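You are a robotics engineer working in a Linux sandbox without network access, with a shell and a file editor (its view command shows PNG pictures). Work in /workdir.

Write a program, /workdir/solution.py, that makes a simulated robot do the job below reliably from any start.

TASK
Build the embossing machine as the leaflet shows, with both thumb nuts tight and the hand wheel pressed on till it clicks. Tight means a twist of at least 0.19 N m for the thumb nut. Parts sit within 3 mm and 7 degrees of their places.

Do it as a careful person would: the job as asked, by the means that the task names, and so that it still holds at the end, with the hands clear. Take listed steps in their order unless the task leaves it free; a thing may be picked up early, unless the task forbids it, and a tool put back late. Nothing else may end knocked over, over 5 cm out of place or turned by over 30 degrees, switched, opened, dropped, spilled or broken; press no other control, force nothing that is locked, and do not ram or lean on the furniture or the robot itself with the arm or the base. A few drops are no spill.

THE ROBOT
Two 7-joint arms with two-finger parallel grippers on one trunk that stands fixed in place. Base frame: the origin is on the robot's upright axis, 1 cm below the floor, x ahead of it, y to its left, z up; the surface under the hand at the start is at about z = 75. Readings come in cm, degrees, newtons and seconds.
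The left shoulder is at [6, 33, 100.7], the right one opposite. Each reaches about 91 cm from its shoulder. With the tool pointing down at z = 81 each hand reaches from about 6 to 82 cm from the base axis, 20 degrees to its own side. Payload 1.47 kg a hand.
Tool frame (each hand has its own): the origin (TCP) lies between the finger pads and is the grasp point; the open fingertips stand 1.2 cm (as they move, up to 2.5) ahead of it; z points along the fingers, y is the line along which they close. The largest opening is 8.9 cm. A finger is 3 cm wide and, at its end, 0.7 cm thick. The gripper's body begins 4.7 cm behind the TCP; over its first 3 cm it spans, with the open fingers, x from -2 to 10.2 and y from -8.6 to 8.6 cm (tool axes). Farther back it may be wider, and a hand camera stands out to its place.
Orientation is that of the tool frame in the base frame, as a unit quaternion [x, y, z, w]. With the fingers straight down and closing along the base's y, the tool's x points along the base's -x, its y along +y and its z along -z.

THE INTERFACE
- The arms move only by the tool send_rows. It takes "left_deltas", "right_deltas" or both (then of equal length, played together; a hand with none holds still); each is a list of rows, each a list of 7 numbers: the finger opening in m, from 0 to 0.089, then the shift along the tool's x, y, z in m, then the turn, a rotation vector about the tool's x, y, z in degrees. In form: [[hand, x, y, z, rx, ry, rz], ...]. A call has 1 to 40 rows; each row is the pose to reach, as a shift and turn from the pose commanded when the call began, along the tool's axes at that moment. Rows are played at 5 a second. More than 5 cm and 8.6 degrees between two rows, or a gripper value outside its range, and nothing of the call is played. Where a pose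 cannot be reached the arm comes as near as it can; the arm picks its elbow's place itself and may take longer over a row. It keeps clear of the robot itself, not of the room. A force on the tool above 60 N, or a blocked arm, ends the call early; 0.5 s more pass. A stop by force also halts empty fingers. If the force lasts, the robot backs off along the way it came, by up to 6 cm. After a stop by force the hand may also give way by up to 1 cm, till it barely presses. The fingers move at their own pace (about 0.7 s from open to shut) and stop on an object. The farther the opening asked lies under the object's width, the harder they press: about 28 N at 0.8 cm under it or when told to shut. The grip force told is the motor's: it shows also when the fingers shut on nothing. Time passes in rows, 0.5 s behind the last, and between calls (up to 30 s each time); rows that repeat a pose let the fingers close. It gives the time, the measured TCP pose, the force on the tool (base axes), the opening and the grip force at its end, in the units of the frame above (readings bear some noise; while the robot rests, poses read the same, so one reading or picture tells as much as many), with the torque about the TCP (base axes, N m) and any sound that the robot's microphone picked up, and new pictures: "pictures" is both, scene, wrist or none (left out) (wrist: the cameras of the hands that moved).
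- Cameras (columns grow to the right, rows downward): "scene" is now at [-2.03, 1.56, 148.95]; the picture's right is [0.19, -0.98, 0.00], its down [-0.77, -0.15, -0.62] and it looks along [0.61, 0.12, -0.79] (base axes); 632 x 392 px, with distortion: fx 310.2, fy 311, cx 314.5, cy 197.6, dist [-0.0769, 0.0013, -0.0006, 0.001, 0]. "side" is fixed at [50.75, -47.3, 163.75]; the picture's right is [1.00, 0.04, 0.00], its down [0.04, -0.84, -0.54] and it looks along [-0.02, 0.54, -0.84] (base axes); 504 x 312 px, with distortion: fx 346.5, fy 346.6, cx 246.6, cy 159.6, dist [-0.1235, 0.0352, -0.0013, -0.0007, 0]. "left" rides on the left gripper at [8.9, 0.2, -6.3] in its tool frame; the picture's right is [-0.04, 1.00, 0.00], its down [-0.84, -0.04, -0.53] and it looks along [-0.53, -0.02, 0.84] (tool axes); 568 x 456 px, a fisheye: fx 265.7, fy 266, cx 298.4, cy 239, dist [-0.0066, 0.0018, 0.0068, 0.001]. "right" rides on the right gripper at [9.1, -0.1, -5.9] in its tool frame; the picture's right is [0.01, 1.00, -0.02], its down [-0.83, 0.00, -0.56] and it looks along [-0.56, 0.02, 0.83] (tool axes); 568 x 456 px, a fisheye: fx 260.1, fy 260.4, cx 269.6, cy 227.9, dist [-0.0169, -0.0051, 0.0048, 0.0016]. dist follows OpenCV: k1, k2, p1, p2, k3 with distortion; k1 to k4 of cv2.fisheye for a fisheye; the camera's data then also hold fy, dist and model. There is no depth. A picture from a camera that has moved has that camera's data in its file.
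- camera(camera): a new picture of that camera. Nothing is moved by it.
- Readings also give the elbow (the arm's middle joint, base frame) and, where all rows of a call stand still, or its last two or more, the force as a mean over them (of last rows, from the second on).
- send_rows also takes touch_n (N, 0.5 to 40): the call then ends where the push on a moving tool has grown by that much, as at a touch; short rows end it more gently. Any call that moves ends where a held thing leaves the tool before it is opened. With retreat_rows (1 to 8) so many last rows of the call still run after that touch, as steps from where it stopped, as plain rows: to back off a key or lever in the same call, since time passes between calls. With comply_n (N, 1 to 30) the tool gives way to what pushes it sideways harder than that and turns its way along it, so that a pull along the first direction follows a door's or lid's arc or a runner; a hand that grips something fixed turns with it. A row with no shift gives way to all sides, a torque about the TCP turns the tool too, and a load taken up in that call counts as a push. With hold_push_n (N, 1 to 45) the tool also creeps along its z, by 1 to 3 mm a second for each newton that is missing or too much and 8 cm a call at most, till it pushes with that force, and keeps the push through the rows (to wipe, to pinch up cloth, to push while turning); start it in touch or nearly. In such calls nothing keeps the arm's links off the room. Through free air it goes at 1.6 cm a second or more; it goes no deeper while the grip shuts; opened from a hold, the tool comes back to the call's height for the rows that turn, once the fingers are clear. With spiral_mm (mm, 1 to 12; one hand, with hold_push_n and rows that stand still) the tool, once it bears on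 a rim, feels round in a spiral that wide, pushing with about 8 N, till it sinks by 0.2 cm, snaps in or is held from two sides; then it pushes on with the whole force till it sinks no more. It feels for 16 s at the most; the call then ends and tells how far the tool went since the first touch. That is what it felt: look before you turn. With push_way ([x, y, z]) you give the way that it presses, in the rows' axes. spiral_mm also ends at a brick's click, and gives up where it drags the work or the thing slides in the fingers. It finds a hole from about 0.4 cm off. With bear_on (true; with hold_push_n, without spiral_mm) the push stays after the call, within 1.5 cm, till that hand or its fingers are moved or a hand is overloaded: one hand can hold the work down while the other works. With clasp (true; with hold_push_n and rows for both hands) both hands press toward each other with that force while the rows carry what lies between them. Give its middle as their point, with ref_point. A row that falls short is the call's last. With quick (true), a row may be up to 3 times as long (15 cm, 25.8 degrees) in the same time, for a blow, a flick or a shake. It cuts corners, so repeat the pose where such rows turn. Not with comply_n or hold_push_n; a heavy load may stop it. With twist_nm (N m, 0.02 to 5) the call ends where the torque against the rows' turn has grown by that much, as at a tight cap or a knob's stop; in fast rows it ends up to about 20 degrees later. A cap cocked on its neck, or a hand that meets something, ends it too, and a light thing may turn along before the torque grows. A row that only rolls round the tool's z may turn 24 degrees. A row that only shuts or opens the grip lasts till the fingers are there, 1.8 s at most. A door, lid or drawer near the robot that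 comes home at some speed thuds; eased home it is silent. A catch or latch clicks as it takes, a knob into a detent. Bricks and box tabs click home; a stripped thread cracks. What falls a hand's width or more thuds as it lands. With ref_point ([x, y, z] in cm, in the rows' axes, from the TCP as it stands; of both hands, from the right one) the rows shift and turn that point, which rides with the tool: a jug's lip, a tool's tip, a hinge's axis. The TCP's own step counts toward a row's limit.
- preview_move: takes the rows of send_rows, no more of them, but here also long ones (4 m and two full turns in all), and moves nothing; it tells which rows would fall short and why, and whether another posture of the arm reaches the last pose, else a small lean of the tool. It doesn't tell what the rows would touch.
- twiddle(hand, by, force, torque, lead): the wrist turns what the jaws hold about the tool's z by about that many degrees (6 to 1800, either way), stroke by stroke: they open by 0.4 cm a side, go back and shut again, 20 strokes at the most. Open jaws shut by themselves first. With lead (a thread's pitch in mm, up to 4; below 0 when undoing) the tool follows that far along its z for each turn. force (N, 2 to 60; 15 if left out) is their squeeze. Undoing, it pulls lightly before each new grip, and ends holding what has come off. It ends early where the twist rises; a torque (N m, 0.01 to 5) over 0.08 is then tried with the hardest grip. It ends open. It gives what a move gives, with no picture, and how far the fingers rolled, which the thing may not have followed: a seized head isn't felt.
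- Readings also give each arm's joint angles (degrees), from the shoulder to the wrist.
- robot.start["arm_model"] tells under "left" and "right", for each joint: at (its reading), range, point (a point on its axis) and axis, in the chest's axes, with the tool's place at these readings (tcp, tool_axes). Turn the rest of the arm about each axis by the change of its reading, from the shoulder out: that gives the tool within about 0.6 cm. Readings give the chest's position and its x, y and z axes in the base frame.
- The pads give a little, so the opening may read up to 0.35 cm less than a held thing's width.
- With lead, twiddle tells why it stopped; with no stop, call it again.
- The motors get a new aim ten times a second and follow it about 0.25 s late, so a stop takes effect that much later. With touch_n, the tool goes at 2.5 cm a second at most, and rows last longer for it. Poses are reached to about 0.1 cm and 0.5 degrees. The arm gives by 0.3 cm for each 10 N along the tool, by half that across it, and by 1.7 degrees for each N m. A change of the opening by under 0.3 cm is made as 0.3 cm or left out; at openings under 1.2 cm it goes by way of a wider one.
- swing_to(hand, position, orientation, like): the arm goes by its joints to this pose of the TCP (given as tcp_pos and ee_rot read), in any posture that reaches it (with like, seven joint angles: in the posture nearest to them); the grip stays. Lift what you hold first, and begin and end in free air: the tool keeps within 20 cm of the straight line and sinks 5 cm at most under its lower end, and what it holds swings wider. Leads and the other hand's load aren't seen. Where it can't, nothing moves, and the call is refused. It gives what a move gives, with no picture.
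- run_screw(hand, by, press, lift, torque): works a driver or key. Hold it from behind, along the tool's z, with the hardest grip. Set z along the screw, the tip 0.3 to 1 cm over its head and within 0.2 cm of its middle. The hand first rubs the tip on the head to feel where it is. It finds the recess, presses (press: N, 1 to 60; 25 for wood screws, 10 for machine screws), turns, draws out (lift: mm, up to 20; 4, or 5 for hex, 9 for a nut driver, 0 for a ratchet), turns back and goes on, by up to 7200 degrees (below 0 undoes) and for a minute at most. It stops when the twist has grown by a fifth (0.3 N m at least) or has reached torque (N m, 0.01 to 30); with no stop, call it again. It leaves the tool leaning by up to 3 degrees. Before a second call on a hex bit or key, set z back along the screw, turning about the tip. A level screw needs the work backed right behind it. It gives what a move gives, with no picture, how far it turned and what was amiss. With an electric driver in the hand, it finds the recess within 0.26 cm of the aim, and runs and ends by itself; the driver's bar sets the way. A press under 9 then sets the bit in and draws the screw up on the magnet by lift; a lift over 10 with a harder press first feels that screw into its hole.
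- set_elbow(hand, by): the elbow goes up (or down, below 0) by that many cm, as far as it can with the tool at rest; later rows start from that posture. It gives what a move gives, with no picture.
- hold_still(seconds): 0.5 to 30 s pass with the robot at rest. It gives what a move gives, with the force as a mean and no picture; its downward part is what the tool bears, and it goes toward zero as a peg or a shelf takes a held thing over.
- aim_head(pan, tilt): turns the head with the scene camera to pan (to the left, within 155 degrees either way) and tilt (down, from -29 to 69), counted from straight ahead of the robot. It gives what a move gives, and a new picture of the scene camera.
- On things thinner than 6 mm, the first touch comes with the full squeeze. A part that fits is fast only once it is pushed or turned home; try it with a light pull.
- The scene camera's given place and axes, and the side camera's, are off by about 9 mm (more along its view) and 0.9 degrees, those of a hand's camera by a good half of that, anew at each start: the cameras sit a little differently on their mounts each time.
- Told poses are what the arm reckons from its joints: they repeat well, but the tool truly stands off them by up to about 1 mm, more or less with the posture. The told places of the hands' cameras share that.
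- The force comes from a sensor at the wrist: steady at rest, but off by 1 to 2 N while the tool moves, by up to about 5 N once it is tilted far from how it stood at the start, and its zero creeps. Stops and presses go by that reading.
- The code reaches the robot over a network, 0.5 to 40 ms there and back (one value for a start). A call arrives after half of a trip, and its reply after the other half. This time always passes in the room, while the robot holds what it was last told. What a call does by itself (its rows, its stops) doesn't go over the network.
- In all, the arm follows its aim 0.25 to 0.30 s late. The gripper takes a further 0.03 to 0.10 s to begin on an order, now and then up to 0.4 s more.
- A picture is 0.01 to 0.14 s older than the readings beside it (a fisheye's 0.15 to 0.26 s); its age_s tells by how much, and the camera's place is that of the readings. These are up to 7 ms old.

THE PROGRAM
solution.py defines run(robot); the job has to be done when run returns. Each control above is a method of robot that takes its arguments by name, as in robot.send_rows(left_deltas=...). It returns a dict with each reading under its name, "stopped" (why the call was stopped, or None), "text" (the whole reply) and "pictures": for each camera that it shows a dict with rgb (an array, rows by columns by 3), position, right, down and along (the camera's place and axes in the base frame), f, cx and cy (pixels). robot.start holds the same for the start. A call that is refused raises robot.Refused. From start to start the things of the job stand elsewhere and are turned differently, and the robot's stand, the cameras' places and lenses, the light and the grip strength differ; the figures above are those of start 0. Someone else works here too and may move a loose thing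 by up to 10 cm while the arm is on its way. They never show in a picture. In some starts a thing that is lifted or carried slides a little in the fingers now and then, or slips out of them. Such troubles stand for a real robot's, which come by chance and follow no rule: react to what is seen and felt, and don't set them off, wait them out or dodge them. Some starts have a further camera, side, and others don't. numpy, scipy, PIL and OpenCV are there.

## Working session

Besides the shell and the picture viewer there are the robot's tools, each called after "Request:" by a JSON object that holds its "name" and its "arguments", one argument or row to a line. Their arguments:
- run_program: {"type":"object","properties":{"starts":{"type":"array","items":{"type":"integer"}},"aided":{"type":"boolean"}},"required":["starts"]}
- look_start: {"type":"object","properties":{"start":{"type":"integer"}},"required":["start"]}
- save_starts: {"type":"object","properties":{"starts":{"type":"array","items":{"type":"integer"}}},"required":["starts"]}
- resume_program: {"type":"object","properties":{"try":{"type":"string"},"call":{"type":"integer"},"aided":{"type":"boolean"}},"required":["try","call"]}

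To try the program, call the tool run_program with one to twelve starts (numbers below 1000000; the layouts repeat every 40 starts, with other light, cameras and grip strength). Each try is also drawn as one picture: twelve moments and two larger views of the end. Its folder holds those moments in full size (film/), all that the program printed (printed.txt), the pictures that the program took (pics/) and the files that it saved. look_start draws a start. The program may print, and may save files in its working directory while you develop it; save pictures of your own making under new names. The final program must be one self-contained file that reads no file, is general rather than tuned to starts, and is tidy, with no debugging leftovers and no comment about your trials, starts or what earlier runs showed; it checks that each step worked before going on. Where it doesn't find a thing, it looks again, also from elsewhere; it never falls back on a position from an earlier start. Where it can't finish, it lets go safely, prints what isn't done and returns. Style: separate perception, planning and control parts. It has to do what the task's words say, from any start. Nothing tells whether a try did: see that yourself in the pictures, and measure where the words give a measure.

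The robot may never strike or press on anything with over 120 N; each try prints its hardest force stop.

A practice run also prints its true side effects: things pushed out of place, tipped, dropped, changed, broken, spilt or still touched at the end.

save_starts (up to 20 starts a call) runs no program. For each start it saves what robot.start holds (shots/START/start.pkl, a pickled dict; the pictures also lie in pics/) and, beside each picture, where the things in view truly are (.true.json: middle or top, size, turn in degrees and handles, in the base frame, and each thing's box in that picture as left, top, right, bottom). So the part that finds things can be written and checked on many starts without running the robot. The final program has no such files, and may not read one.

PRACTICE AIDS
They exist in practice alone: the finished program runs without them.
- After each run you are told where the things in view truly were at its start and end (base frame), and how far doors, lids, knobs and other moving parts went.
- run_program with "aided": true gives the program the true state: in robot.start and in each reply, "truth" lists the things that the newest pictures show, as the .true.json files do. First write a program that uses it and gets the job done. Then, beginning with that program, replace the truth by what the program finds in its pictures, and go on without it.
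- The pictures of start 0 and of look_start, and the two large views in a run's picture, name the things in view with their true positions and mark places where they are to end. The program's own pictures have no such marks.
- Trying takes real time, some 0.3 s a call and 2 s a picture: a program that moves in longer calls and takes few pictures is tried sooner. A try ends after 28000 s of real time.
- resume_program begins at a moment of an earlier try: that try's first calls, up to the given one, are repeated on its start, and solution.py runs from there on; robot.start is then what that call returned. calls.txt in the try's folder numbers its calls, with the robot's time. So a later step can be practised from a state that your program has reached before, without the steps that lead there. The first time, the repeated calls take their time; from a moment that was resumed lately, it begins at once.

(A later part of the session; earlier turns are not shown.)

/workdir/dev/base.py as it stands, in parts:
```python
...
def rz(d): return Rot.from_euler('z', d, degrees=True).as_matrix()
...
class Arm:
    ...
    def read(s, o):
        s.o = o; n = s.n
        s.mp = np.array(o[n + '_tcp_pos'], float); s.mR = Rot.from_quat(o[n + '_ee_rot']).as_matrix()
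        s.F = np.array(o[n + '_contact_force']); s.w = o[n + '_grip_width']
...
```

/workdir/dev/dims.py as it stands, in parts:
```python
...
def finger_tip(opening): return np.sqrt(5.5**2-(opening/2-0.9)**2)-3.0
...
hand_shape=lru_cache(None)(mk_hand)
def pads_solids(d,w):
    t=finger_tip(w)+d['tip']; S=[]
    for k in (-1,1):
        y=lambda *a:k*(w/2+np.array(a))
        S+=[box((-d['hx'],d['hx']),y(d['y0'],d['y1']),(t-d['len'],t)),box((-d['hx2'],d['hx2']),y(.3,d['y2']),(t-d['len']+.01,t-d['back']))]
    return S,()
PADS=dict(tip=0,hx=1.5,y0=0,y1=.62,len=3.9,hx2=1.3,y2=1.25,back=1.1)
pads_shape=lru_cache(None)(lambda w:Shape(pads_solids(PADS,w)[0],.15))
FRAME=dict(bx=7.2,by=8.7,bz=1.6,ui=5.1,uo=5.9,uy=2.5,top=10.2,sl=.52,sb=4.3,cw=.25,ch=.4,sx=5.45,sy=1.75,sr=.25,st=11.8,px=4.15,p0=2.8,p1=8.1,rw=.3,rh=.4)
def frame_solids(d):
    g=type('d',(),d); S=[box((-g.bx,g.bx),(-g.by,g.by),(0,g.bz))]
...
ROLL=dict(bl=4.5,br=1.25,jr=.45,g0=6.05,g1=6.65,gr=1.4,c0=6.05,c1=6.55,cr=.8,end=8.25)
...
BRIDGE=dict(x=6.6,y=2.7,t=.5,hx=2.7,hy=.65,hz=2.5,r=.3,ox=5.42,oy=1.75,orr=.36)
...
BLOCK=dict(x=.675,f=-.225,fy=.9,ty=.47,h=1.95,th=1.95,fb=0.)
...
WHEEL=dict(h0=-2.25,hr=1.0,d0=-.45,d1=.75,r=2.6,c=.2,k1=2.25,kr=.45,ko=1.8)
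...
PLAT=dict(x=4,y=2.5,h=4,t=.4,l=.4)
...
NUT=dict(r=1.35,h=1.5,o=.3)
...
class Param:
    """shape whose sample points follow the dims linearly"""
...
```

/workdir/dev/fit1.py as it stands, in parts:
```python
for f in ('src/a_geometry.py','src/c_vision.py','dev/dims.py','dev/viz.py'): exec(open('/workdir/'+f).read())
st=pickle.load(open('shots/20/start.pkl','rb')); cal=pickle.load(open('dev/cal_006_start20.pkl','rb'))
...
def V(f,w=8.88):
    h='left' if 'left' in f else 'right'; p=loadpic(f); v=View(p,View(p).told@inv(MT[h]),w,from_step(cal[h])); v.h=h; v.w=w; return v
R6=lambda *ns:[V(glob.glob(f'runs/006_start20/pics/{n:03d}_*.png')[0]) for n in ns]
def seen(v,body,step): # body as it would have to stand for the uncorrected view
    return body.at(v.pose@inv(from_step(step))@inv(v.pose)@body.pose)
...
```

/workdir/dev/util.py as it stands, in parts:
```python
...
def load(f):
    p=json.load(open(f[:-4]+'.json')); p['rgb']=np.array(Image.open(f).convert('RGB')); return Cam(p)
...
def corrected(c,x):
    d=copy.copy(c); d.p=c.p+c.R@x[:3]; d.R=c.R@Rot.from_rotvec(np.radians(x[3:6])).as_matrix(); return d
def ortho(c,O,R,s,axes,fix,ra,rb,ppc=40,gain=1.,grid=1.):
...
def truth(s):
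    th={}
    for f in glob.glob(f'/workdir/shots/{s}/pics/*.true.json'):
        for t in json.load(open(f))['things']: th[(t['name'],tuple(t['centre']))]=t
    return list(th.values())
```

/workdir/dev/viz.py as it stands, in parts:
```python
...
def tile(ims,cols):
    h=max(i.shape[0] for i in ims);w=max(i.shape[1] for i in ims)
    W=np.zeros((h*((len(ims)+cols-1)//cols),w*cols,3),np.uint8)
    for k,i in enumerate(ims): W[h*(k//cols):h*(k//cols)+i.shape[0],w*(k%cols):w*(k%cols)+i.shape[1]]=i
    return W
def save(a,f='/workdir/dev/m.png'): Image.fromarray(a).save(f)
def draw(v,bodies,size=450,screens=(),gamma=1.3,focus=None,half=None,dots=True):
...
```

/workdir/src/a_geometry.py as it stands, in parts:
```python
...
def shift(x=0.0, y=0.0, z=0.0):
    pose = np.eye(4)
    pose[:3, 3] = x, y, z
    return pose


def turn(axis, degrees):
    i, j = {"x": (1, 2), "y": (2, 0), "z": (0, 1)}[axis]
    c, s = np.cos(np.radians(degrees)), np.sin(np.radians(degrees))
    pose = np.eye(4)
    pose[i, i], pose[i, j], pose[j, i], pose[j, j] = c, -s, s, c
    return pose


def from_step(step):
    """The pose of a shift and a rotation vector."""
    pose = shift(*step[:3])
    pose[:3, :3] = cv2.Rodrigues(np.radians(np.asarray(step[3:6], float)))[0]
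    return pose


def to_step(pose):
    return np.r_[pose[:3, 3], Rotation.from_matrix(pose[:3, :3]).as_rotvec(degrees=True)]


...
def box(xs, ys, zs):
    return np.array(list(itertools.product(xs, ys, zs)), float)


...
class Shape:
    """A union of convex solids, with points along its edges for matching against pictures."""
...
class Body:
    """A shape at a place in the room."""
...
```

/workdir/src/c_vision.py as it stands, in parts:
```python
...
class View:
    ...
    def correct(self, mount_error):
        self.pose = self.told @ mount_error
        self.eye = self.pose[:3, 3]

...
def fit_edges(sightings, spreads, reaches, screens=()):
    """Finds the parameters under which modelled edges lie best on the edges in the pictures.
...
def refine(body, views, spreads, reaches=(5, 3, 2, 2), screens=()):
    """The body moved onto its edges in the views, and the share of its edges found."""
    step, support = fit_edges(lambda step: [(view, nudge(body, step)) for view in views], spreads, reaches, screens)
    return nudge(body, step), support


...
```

View /workdir/dev/m.png

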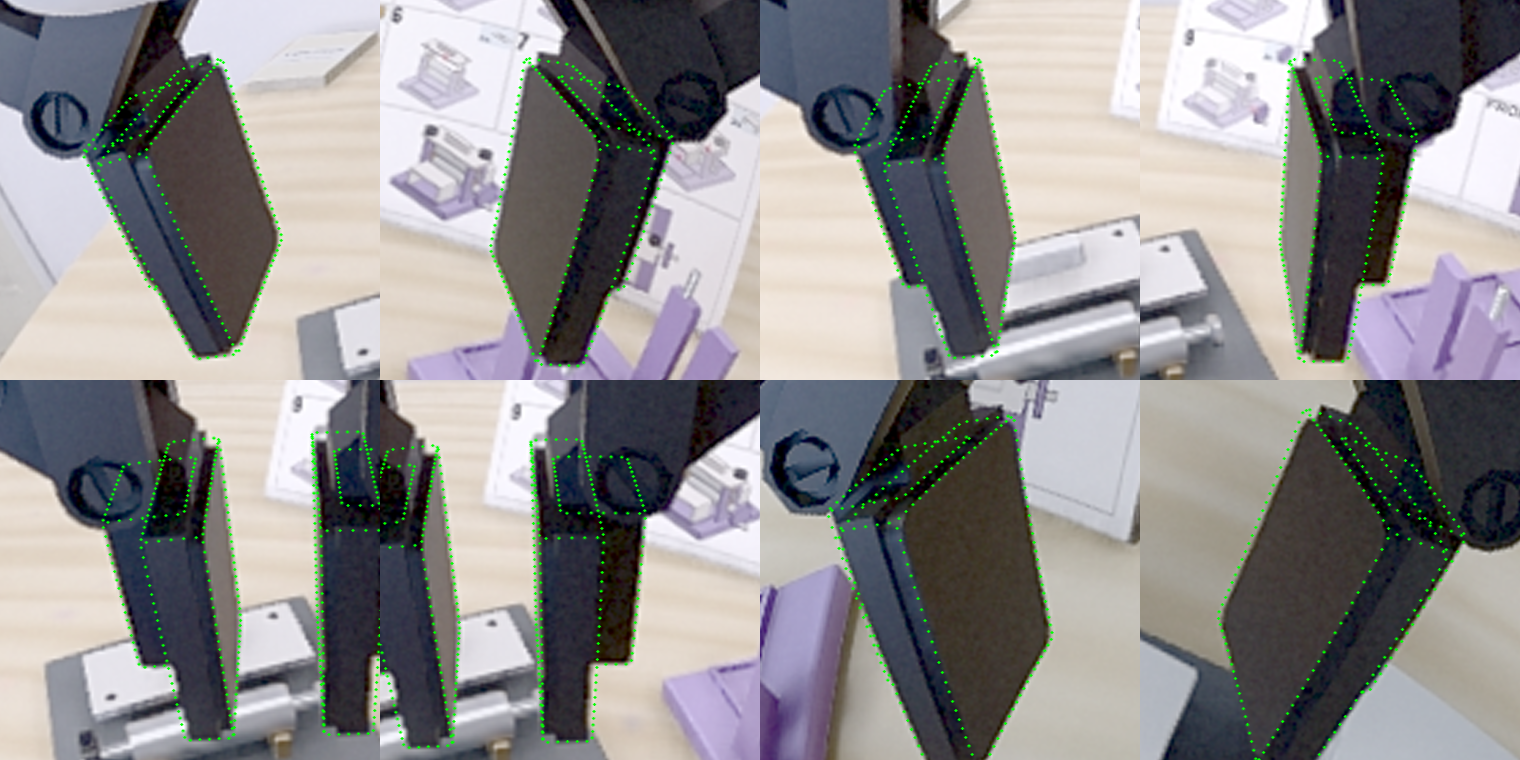

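```bash
cd /workdir; python3 - <<'E'
s=open('dev/dims.py').read()
a=s.index('def pads_solids'); b=s.index('pads_shape=')
s=s[:a]+'''def pads_solids(d,w):
    t=finger_tip(w); S=[]; g=type('d',(),d)
    for k in (-1,1):
        y=lambda *a:k*(w/2+np.array(a))
        S+=[box((-g.hx0,g.hx0),y(g.y0,.2),(t-g.len0,t-g.tip0)),
            np.vstack([box((-g.hx,g.hx),y(.2,g.y1t),(t-g.tip,)),box((-g.hx,g.hx),y(.2,g.y1),(t-g.len,))]),
            box((-g.hx2,g.hx2),y(.3,g.y2),(t-g.len+.01,t-g.back))]
    return S,()
PADS=dict(tip=0,tip0=.05,hx0=1.45,len0=3.7,hx=1.5,y0=0,y1=.75,y1t=.7,len=3.8,hx2=.87,y2=1.37,back=1.05)
'''+s[b:]
s=s.replace("FRAME=dict(bx=7.2,by=8.7,bz=1.6,ui=5.1,uo=5.9,uy=2.5,top=10.2,sl=.52,sb=4.3,cw=.25,ch=.4,sx=5.45,sy=1.75,sr=.25,st=11.8,px=4.15,p0=2.8,p1=8.1,rw=.3,rh=.4)","FRAME=dict(bx=7.2,by=8.7,bz=1.65,ui=5.05,uo=5.85,uy=2.6,top=10.0,sl=.55,sb=4.0,cw=.2,ch=.35,sx=5.45,sy=1.7,sr=.3,st=11.8,px=4.1,p0=2.85,p1=8.05,rw=.3,rh=.5)")
open('dev/dims.py','w').write(s)
E
cat > dev/fit3.py <<'E'
exec(open('dev/fit1.py').read().split("if __name__")[0])
cal.update(left=np.array([-.75,-.3,.055,.365,-.19,-.674]),right=np.array([-.058,.484,1.16,-.27,.016,.1]))
fs=sorted(glob.glob('runs/008_start20/pics/*left.png'))[1:]
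pv=[V(f,w) for f,w in zip(fs,(8.88,6,4,2.6,1.4))]+R6(14,18,36,42,48,54)
vs=R6(1,2,3,5,6,11,12,30,32,33,34)
T=shift(58.2,-6.6,74.45)@turn('z',-73.4); s=1.035; d=dict(FRAME); keys=[k for k in d if k not in ('by',)]
Ts={h:T for h in cal}; e=dict(PADS); pk=[k for k in e if k not in ('tip',)]
for it in range(5):
    P=Param(frame_solids,d,keys,.3); Q={w:Param(lambda d:pads_solids(d,w),e,pk,.1) for w in set(v.w for v in pv)}; n=25+len(keys)
    def sight(x):
        sh=P(x[25:n]); out=[]
        for v in vs:
            o=0 if v.h=='left' else 12
            out.append((v,seen(v,Body('frame',Ts[v.h]@from_step(x[o:o+6]),s+x[24],sh),x[o+6:o+12])))
        return out+[(v,seen(v,Body('pads',v.tool,1,Q[v.w](x[n:])),x[6:12] if v.h=='left' else x[18:24])) for v in pv]
    x,sup=fit_edges(sight,([1,1,1,.1,.1,3]+[1]*6)*2+[.05]+[0 if it==0 else .3]*(len(keys)+len(pk)),(6,4,3,2) if it<1 else (2,2))
    for h,o in (('left',0),('right',12)):
        Ts[h]=Ts[h]@from_step(x[o:o+6]); cal[h]=to_step(from_step(cal[h])@from_step(x[o+6:o+12]))
    for v in vs+pv: v.correct(from_step(cal[v.h]))
    s+=x[24]
    for k,q in zip(keys,x[25:n]): d[k]=round(float(d[k]+q),3)
    for k,q in zip(pk,x[n:]): e[k]=round(float(e[k]+q),3)
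for h in cal: print(h,to_step(Ts[h]),cal[h])
print(sup,s,d,e,sep='\n'); pickle.dump(cal,open('dev/cal2.pkl','wb'))
sh=Shape(frame_solids(d)[0],.3)
for v in vs:
    b,su=refine(Body('frame',Ts[v.h],s,sh),[v],[1,1,1,2,2,2],(3,2,2)); print(v.h,to_step(b.pose),round(su,2))
ims=[]
def part(name,fn,d,T,ns,fixed,sp,spread,show):
    vs=R6(*ns); d=dict(d); keys=[k for k in d if k not in fixed]
    for it in range(4):
        P=Param(fn,d,keys,sp)
        def sight(x):
            sh=P(x[6:6+len(keys)]); J=x[6+len(keys):].reshape(-1,3)
            return [(v,Body(name,shift(*j)@T@from_step(x[:6]),1.04,sh)) for v,j in zip(vs,J)]
        x,sup=fit_edges(sight,spread+[0 if it==0 else .2]*len(keys)+[.004]*(3*len(vs)),(6,4,3,2) if it<2 else (2,2,2))
        T=T@from_step(x[:6])
        for k,q in zip(keys,x[6:]): d[k]=round(float(d[k]+q),3)
    print(name,round(sup,2),to_step(T),d)
    S,H=fn(d)
    for i in show: ims.append(draw(vs[i],[Body(name,T,1.04,Shape(S,sp,H))],370,gamma=1.7))
part('long',roller_solids,ROLL,shift(53.2,14.3,77.2)@turn('z',-73)@shift(-.78),(18,23,25,26,27),(),.2,[1,1,1,0,.01,3],(1,4))
part('short',roller_solids,{**ROLL,'end':6.75},shift(59.5,17,77.2)@turn('z',-73),(15,18,19,20,22,23),(),.2,[1,1,1,0,.01,3],(2,))
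part('bridge',bridge_solids,BRIDGE,shift(66.5,18.4,75.9)@turn('z',-73),(14,15,16,18,19),(),.25,[1,1,1,.01,.01,3],(0,1))
part('wheel',wheel_solids,WHEEL,shift(50.5,-31.3,78.4)@turn('z',-107)@turn('y',3),(36,37,39,40,42),('h0',),.2,[1,1,1,3,3,3],(1,3))
part('block',block_solids,BLOCK,shift(45.1,-25.8,75.02)@turn('z',79),(36,42,43,45,46),(),.1,[1,1,1,0,0,5],(1,2,3,4))
part('nut',nut_solids,NUT,shift(49.6,-46.1,75.02)@turn('z',166),(48,49,51,52),(),.15,[1,1,1,0,0,15],(0,3))
part('plat',plat_solids,PLAT,shift(59.7,-33.1,75.02)@turn('z',67),(37,39,54,55,57,58),(),.25,[1,1,1,0,0,5],(0,4))
save(tile(ims,5))
E
python3 dev/fit3.py
```

```text
left [ 58.157  -6.587  74.756   0.068   0.023 -73.32 ] [-0.754 -0.178 -0.048  0.354 -0.112 -0.691]
right [ 58.178  -6.641  74.791  -0.093  -0.119 -73.406] [-0.084  0.627  1.031 -0.087  0.098 -0.031]
0.7658834685491518
1.0276262678533594
{'bx': 7.217, 'by': 8.7, 'bz': 1.495, 'ui': 5.07, 'uo': 5.86, 'uy': 2.618, 'top': 9.915, 'sl': 0.555, 'sb': 3.858, 'cw': 0.205, 'ch': 0.351, 'sx': 5.456, 'sy': 1.728, 'sr': 0.298, 'st': 11.701, 'px': 4.124, 'p0': 2.855, 'p1': 8.069, 'rw': 0.315, 'rh': 0.501}
{'tip': 0, 'tip0': 0.181, 'hx0': 1.456, 'len0': 3.9, 'hx': 1.42, 'y0': -0.005, 'y1': 0.833, 'y1t': 0.817, 'len': 3.903, 'hx2': 0.788, 'y2': 1.379, 'back': 1.179}
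left [ 58.168  -6.611  74.87    0.091  -0.022 -73.231] 0.85
left [ 58.16   -6.58   74.766   0.126   0.069 -73.244] 0.84
left [ 58.153  -6.552  74.723   0.161  -0.006 -73.16 ] 0.86
left [ 58.122  -6.608  74.699   0.205   0.069 -73.283] 0.88
left [ 58.166  -6.577  74.78    0.144   0.069 -73.214] 0.87
left [ 58.129  -6.645  74.729   0.358   0.108 -73.461] 0.89
left [ 58.158  -6.587  74.721   0.226   0.071 -73.373] 0.87
right [ 58.164  -6.674  74.809  -0.187  -0.135 -73.524] 0.84
right [ 58.197  -6.546  74.736  -0.204  -0.152 -73.347] 0.81
right [ 58.16   -6.632  74.772  -0.033  -0.172 -73.395] 0.88
right [ 58.179  -6.644  74.8    -0.248  -0.244 -73.399] 0.88
long 0.68 [ 53.003  14.991  77.233   0.      0.    -73.091] {'bl': 4.379, 'br': 1.304, 'jr': 0.479, 'g0': 5.904, 'g1': 6.628, 'gr': 1.599, 'c0': 6.035, 'c1': 6.601, 'cr': 0.699, 'end': 8.122}
short 0.66 [ 59.498  16.969  77.214   0.      0.    -73.074] {'bl': 4.405, 'br': 1.311, 'jr': 0.495, 'g0': 5.932, 'g1': 6.612, 'gr': 1.612, 'c0': 6.053, 'c1': 6.693, 'cr': 0.701, 'end': 6.76}
bridge 0.79 [ 66.518  18.367  75.902  -0.     -0.001 -72.598] {'x': 6.614, 'y': 2.702, 't': 0.588, 'hx': 2.734, 'hy': 0.617, 'hz': 2.36, 'r': 0.3, 'ox': 5.403, 'oy': 1.7, 'orr': 0.35}
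wheel 0.62 [  50.529  -31.315   78.584    3.495   -0.07  -107.945] {'h0': -2.25, 'hr': 1.001, 'd0': -0.51, 'd1': 0.694, 'r': 2.587, 'c': 0.193, 'k1': 2.225, 'kr': 0.471, 'ko': 1.839}
block 0.59 [ 45.125 -25.81   75.132   0.      0.     78.47 ] {'x': 0.689, 'f': -0.175, 'fy': 0.888, 'ty': 0.457, 'h': 1.829, 'th': 1.765, 'fb': 0.123}
nut 0.57 [  49.569  -46.108   75.088   -0.      -0.    -179.197] {'r': 1.348, 'h': 1.583, 'o': 0.33}
plat 0.83 [ 59.731 -33.079  75.274   0.      0.     66.859] {'x': 3.994, 'y': 2.484, 'h': 3.792, 't': 0.34, 'l': 0.507}
```

View /workdir/dev/m.png

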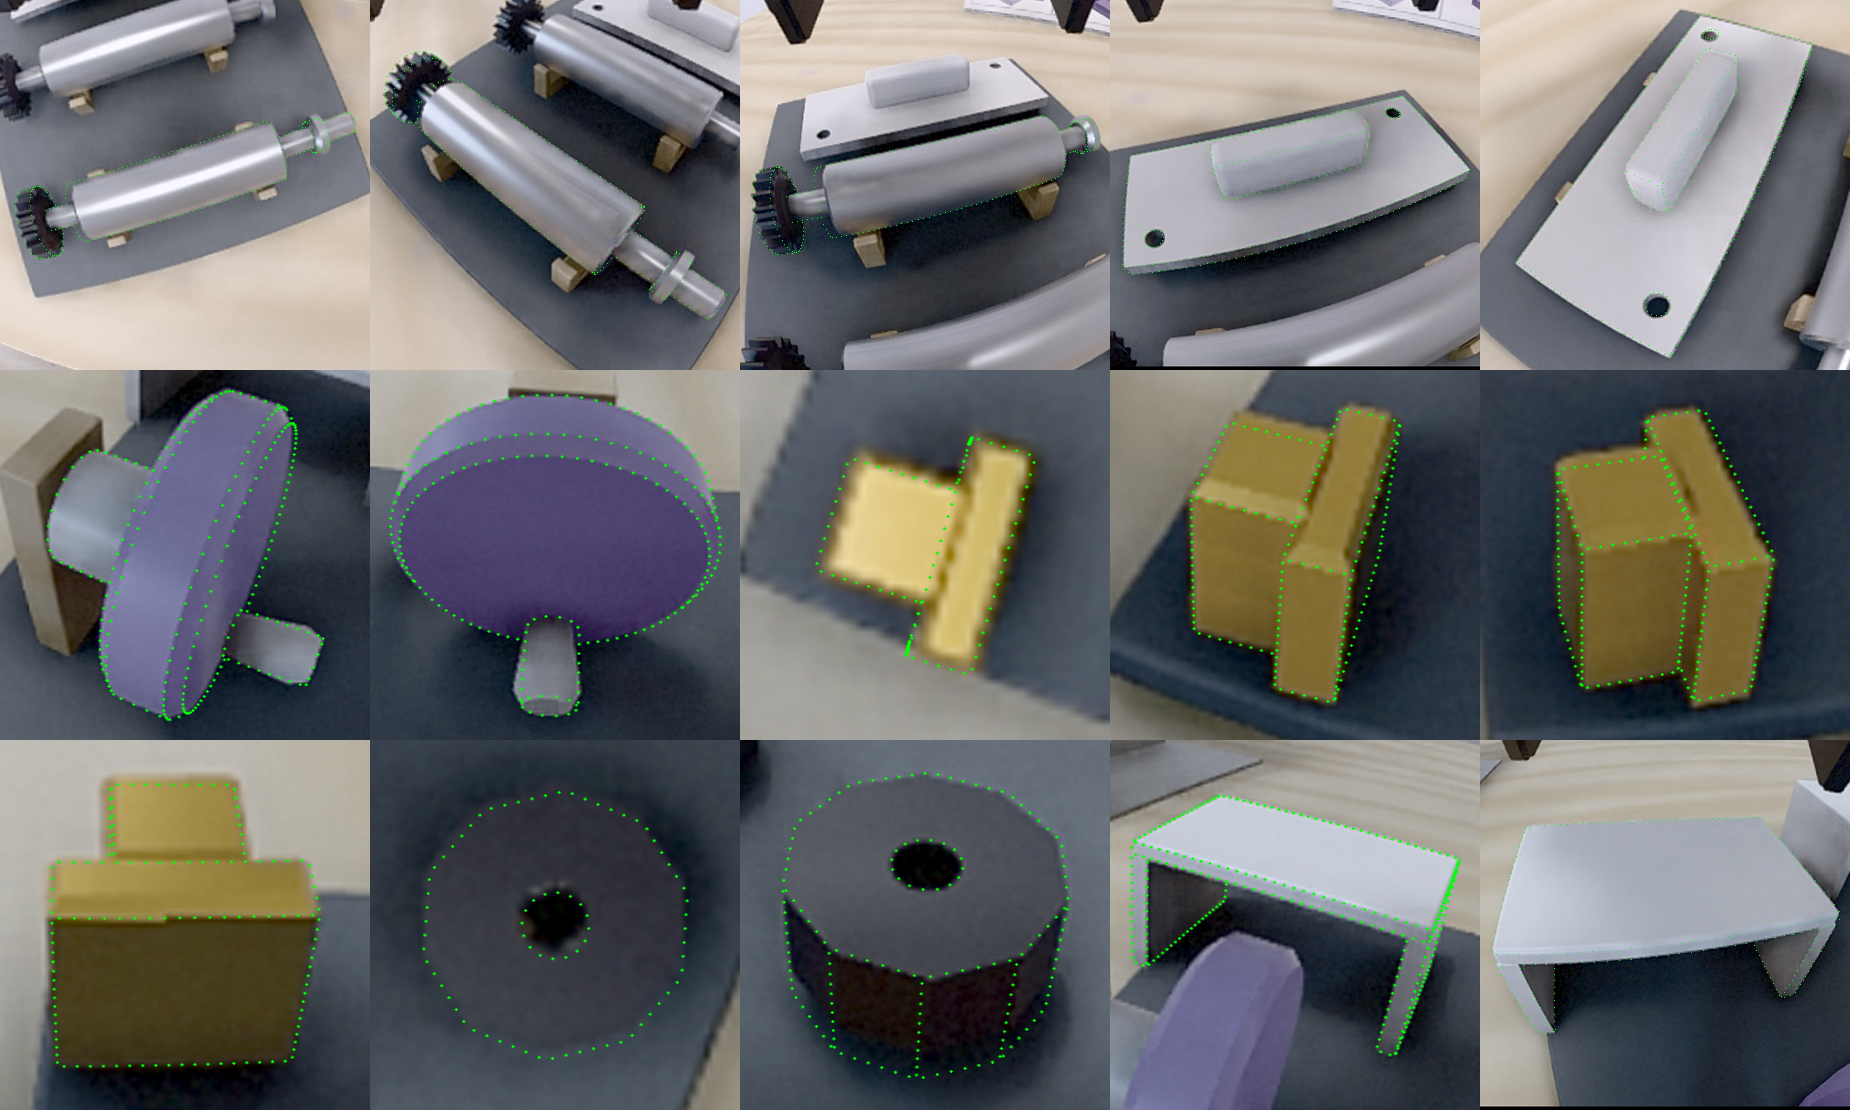

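```bash
cd /workdir; df -h . | tail -1; cat > dev/fit4.py <<'E'
exec(open('dev/util.py').read())
cal=pickle.load(open('dev/cal2.pkl','rb'))
g=lambda n:corrected(load(f'runs/006_start20/pics/{n}.png'),cal[n[4:]])
s=1.04
save(tile([ortho(g('018_left'),[60.4,17.1,74.4],rz(-73),s,(0,1),2.0,(-10,10),(-12,12),28,1.5),
ortho(g('036_right'),[52.3,-37.9,74.4],rz(-107.5),s,(0,1),1.4,(-11.5,11.5),(-12,12),28,1.8),
ortho(g('054_right'),[52.3,-37.9,74.4],rz(-107.5),s,(0,1),.6,(-11.5,11.5),(-12,12),28,1.8)],3))
for n,b in (('long roller','roller board'),('short roller','roller board'),('top bridge','roller board'),('hand wheel','fittings board')):
    o=[]
    for k in range(40):
        T={t['name']:t for t in truth(k)}
        if n in T and b in T: o.append((np.array(T[n]['centre'])-[*T[b]['centre'][:2],T[b]['foot_top_z'][0]])@rz(T[b]['yaw'])/T[b]['size'][1]*22)
    print(n,np.median(o,0).round(2),np.std(o,0).round(2),len(o))
E
python3 dev/fit4.py
```

```text
/dev/vda        252G  1.6G   80G   2% /
long roller [ 0.48 -7.57  2.68] [0.06 0.13 0.04] 34
short roller [-0.26 -0.9   2.68] [0.27 0.14 0.05] 34
top bridge [0.58 7.34 2.66] [3.26 1.32 0.2 ] 34
hand wheel [-5.52 -3.5   3.88] [0.04 0.05 0.05] 35
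```

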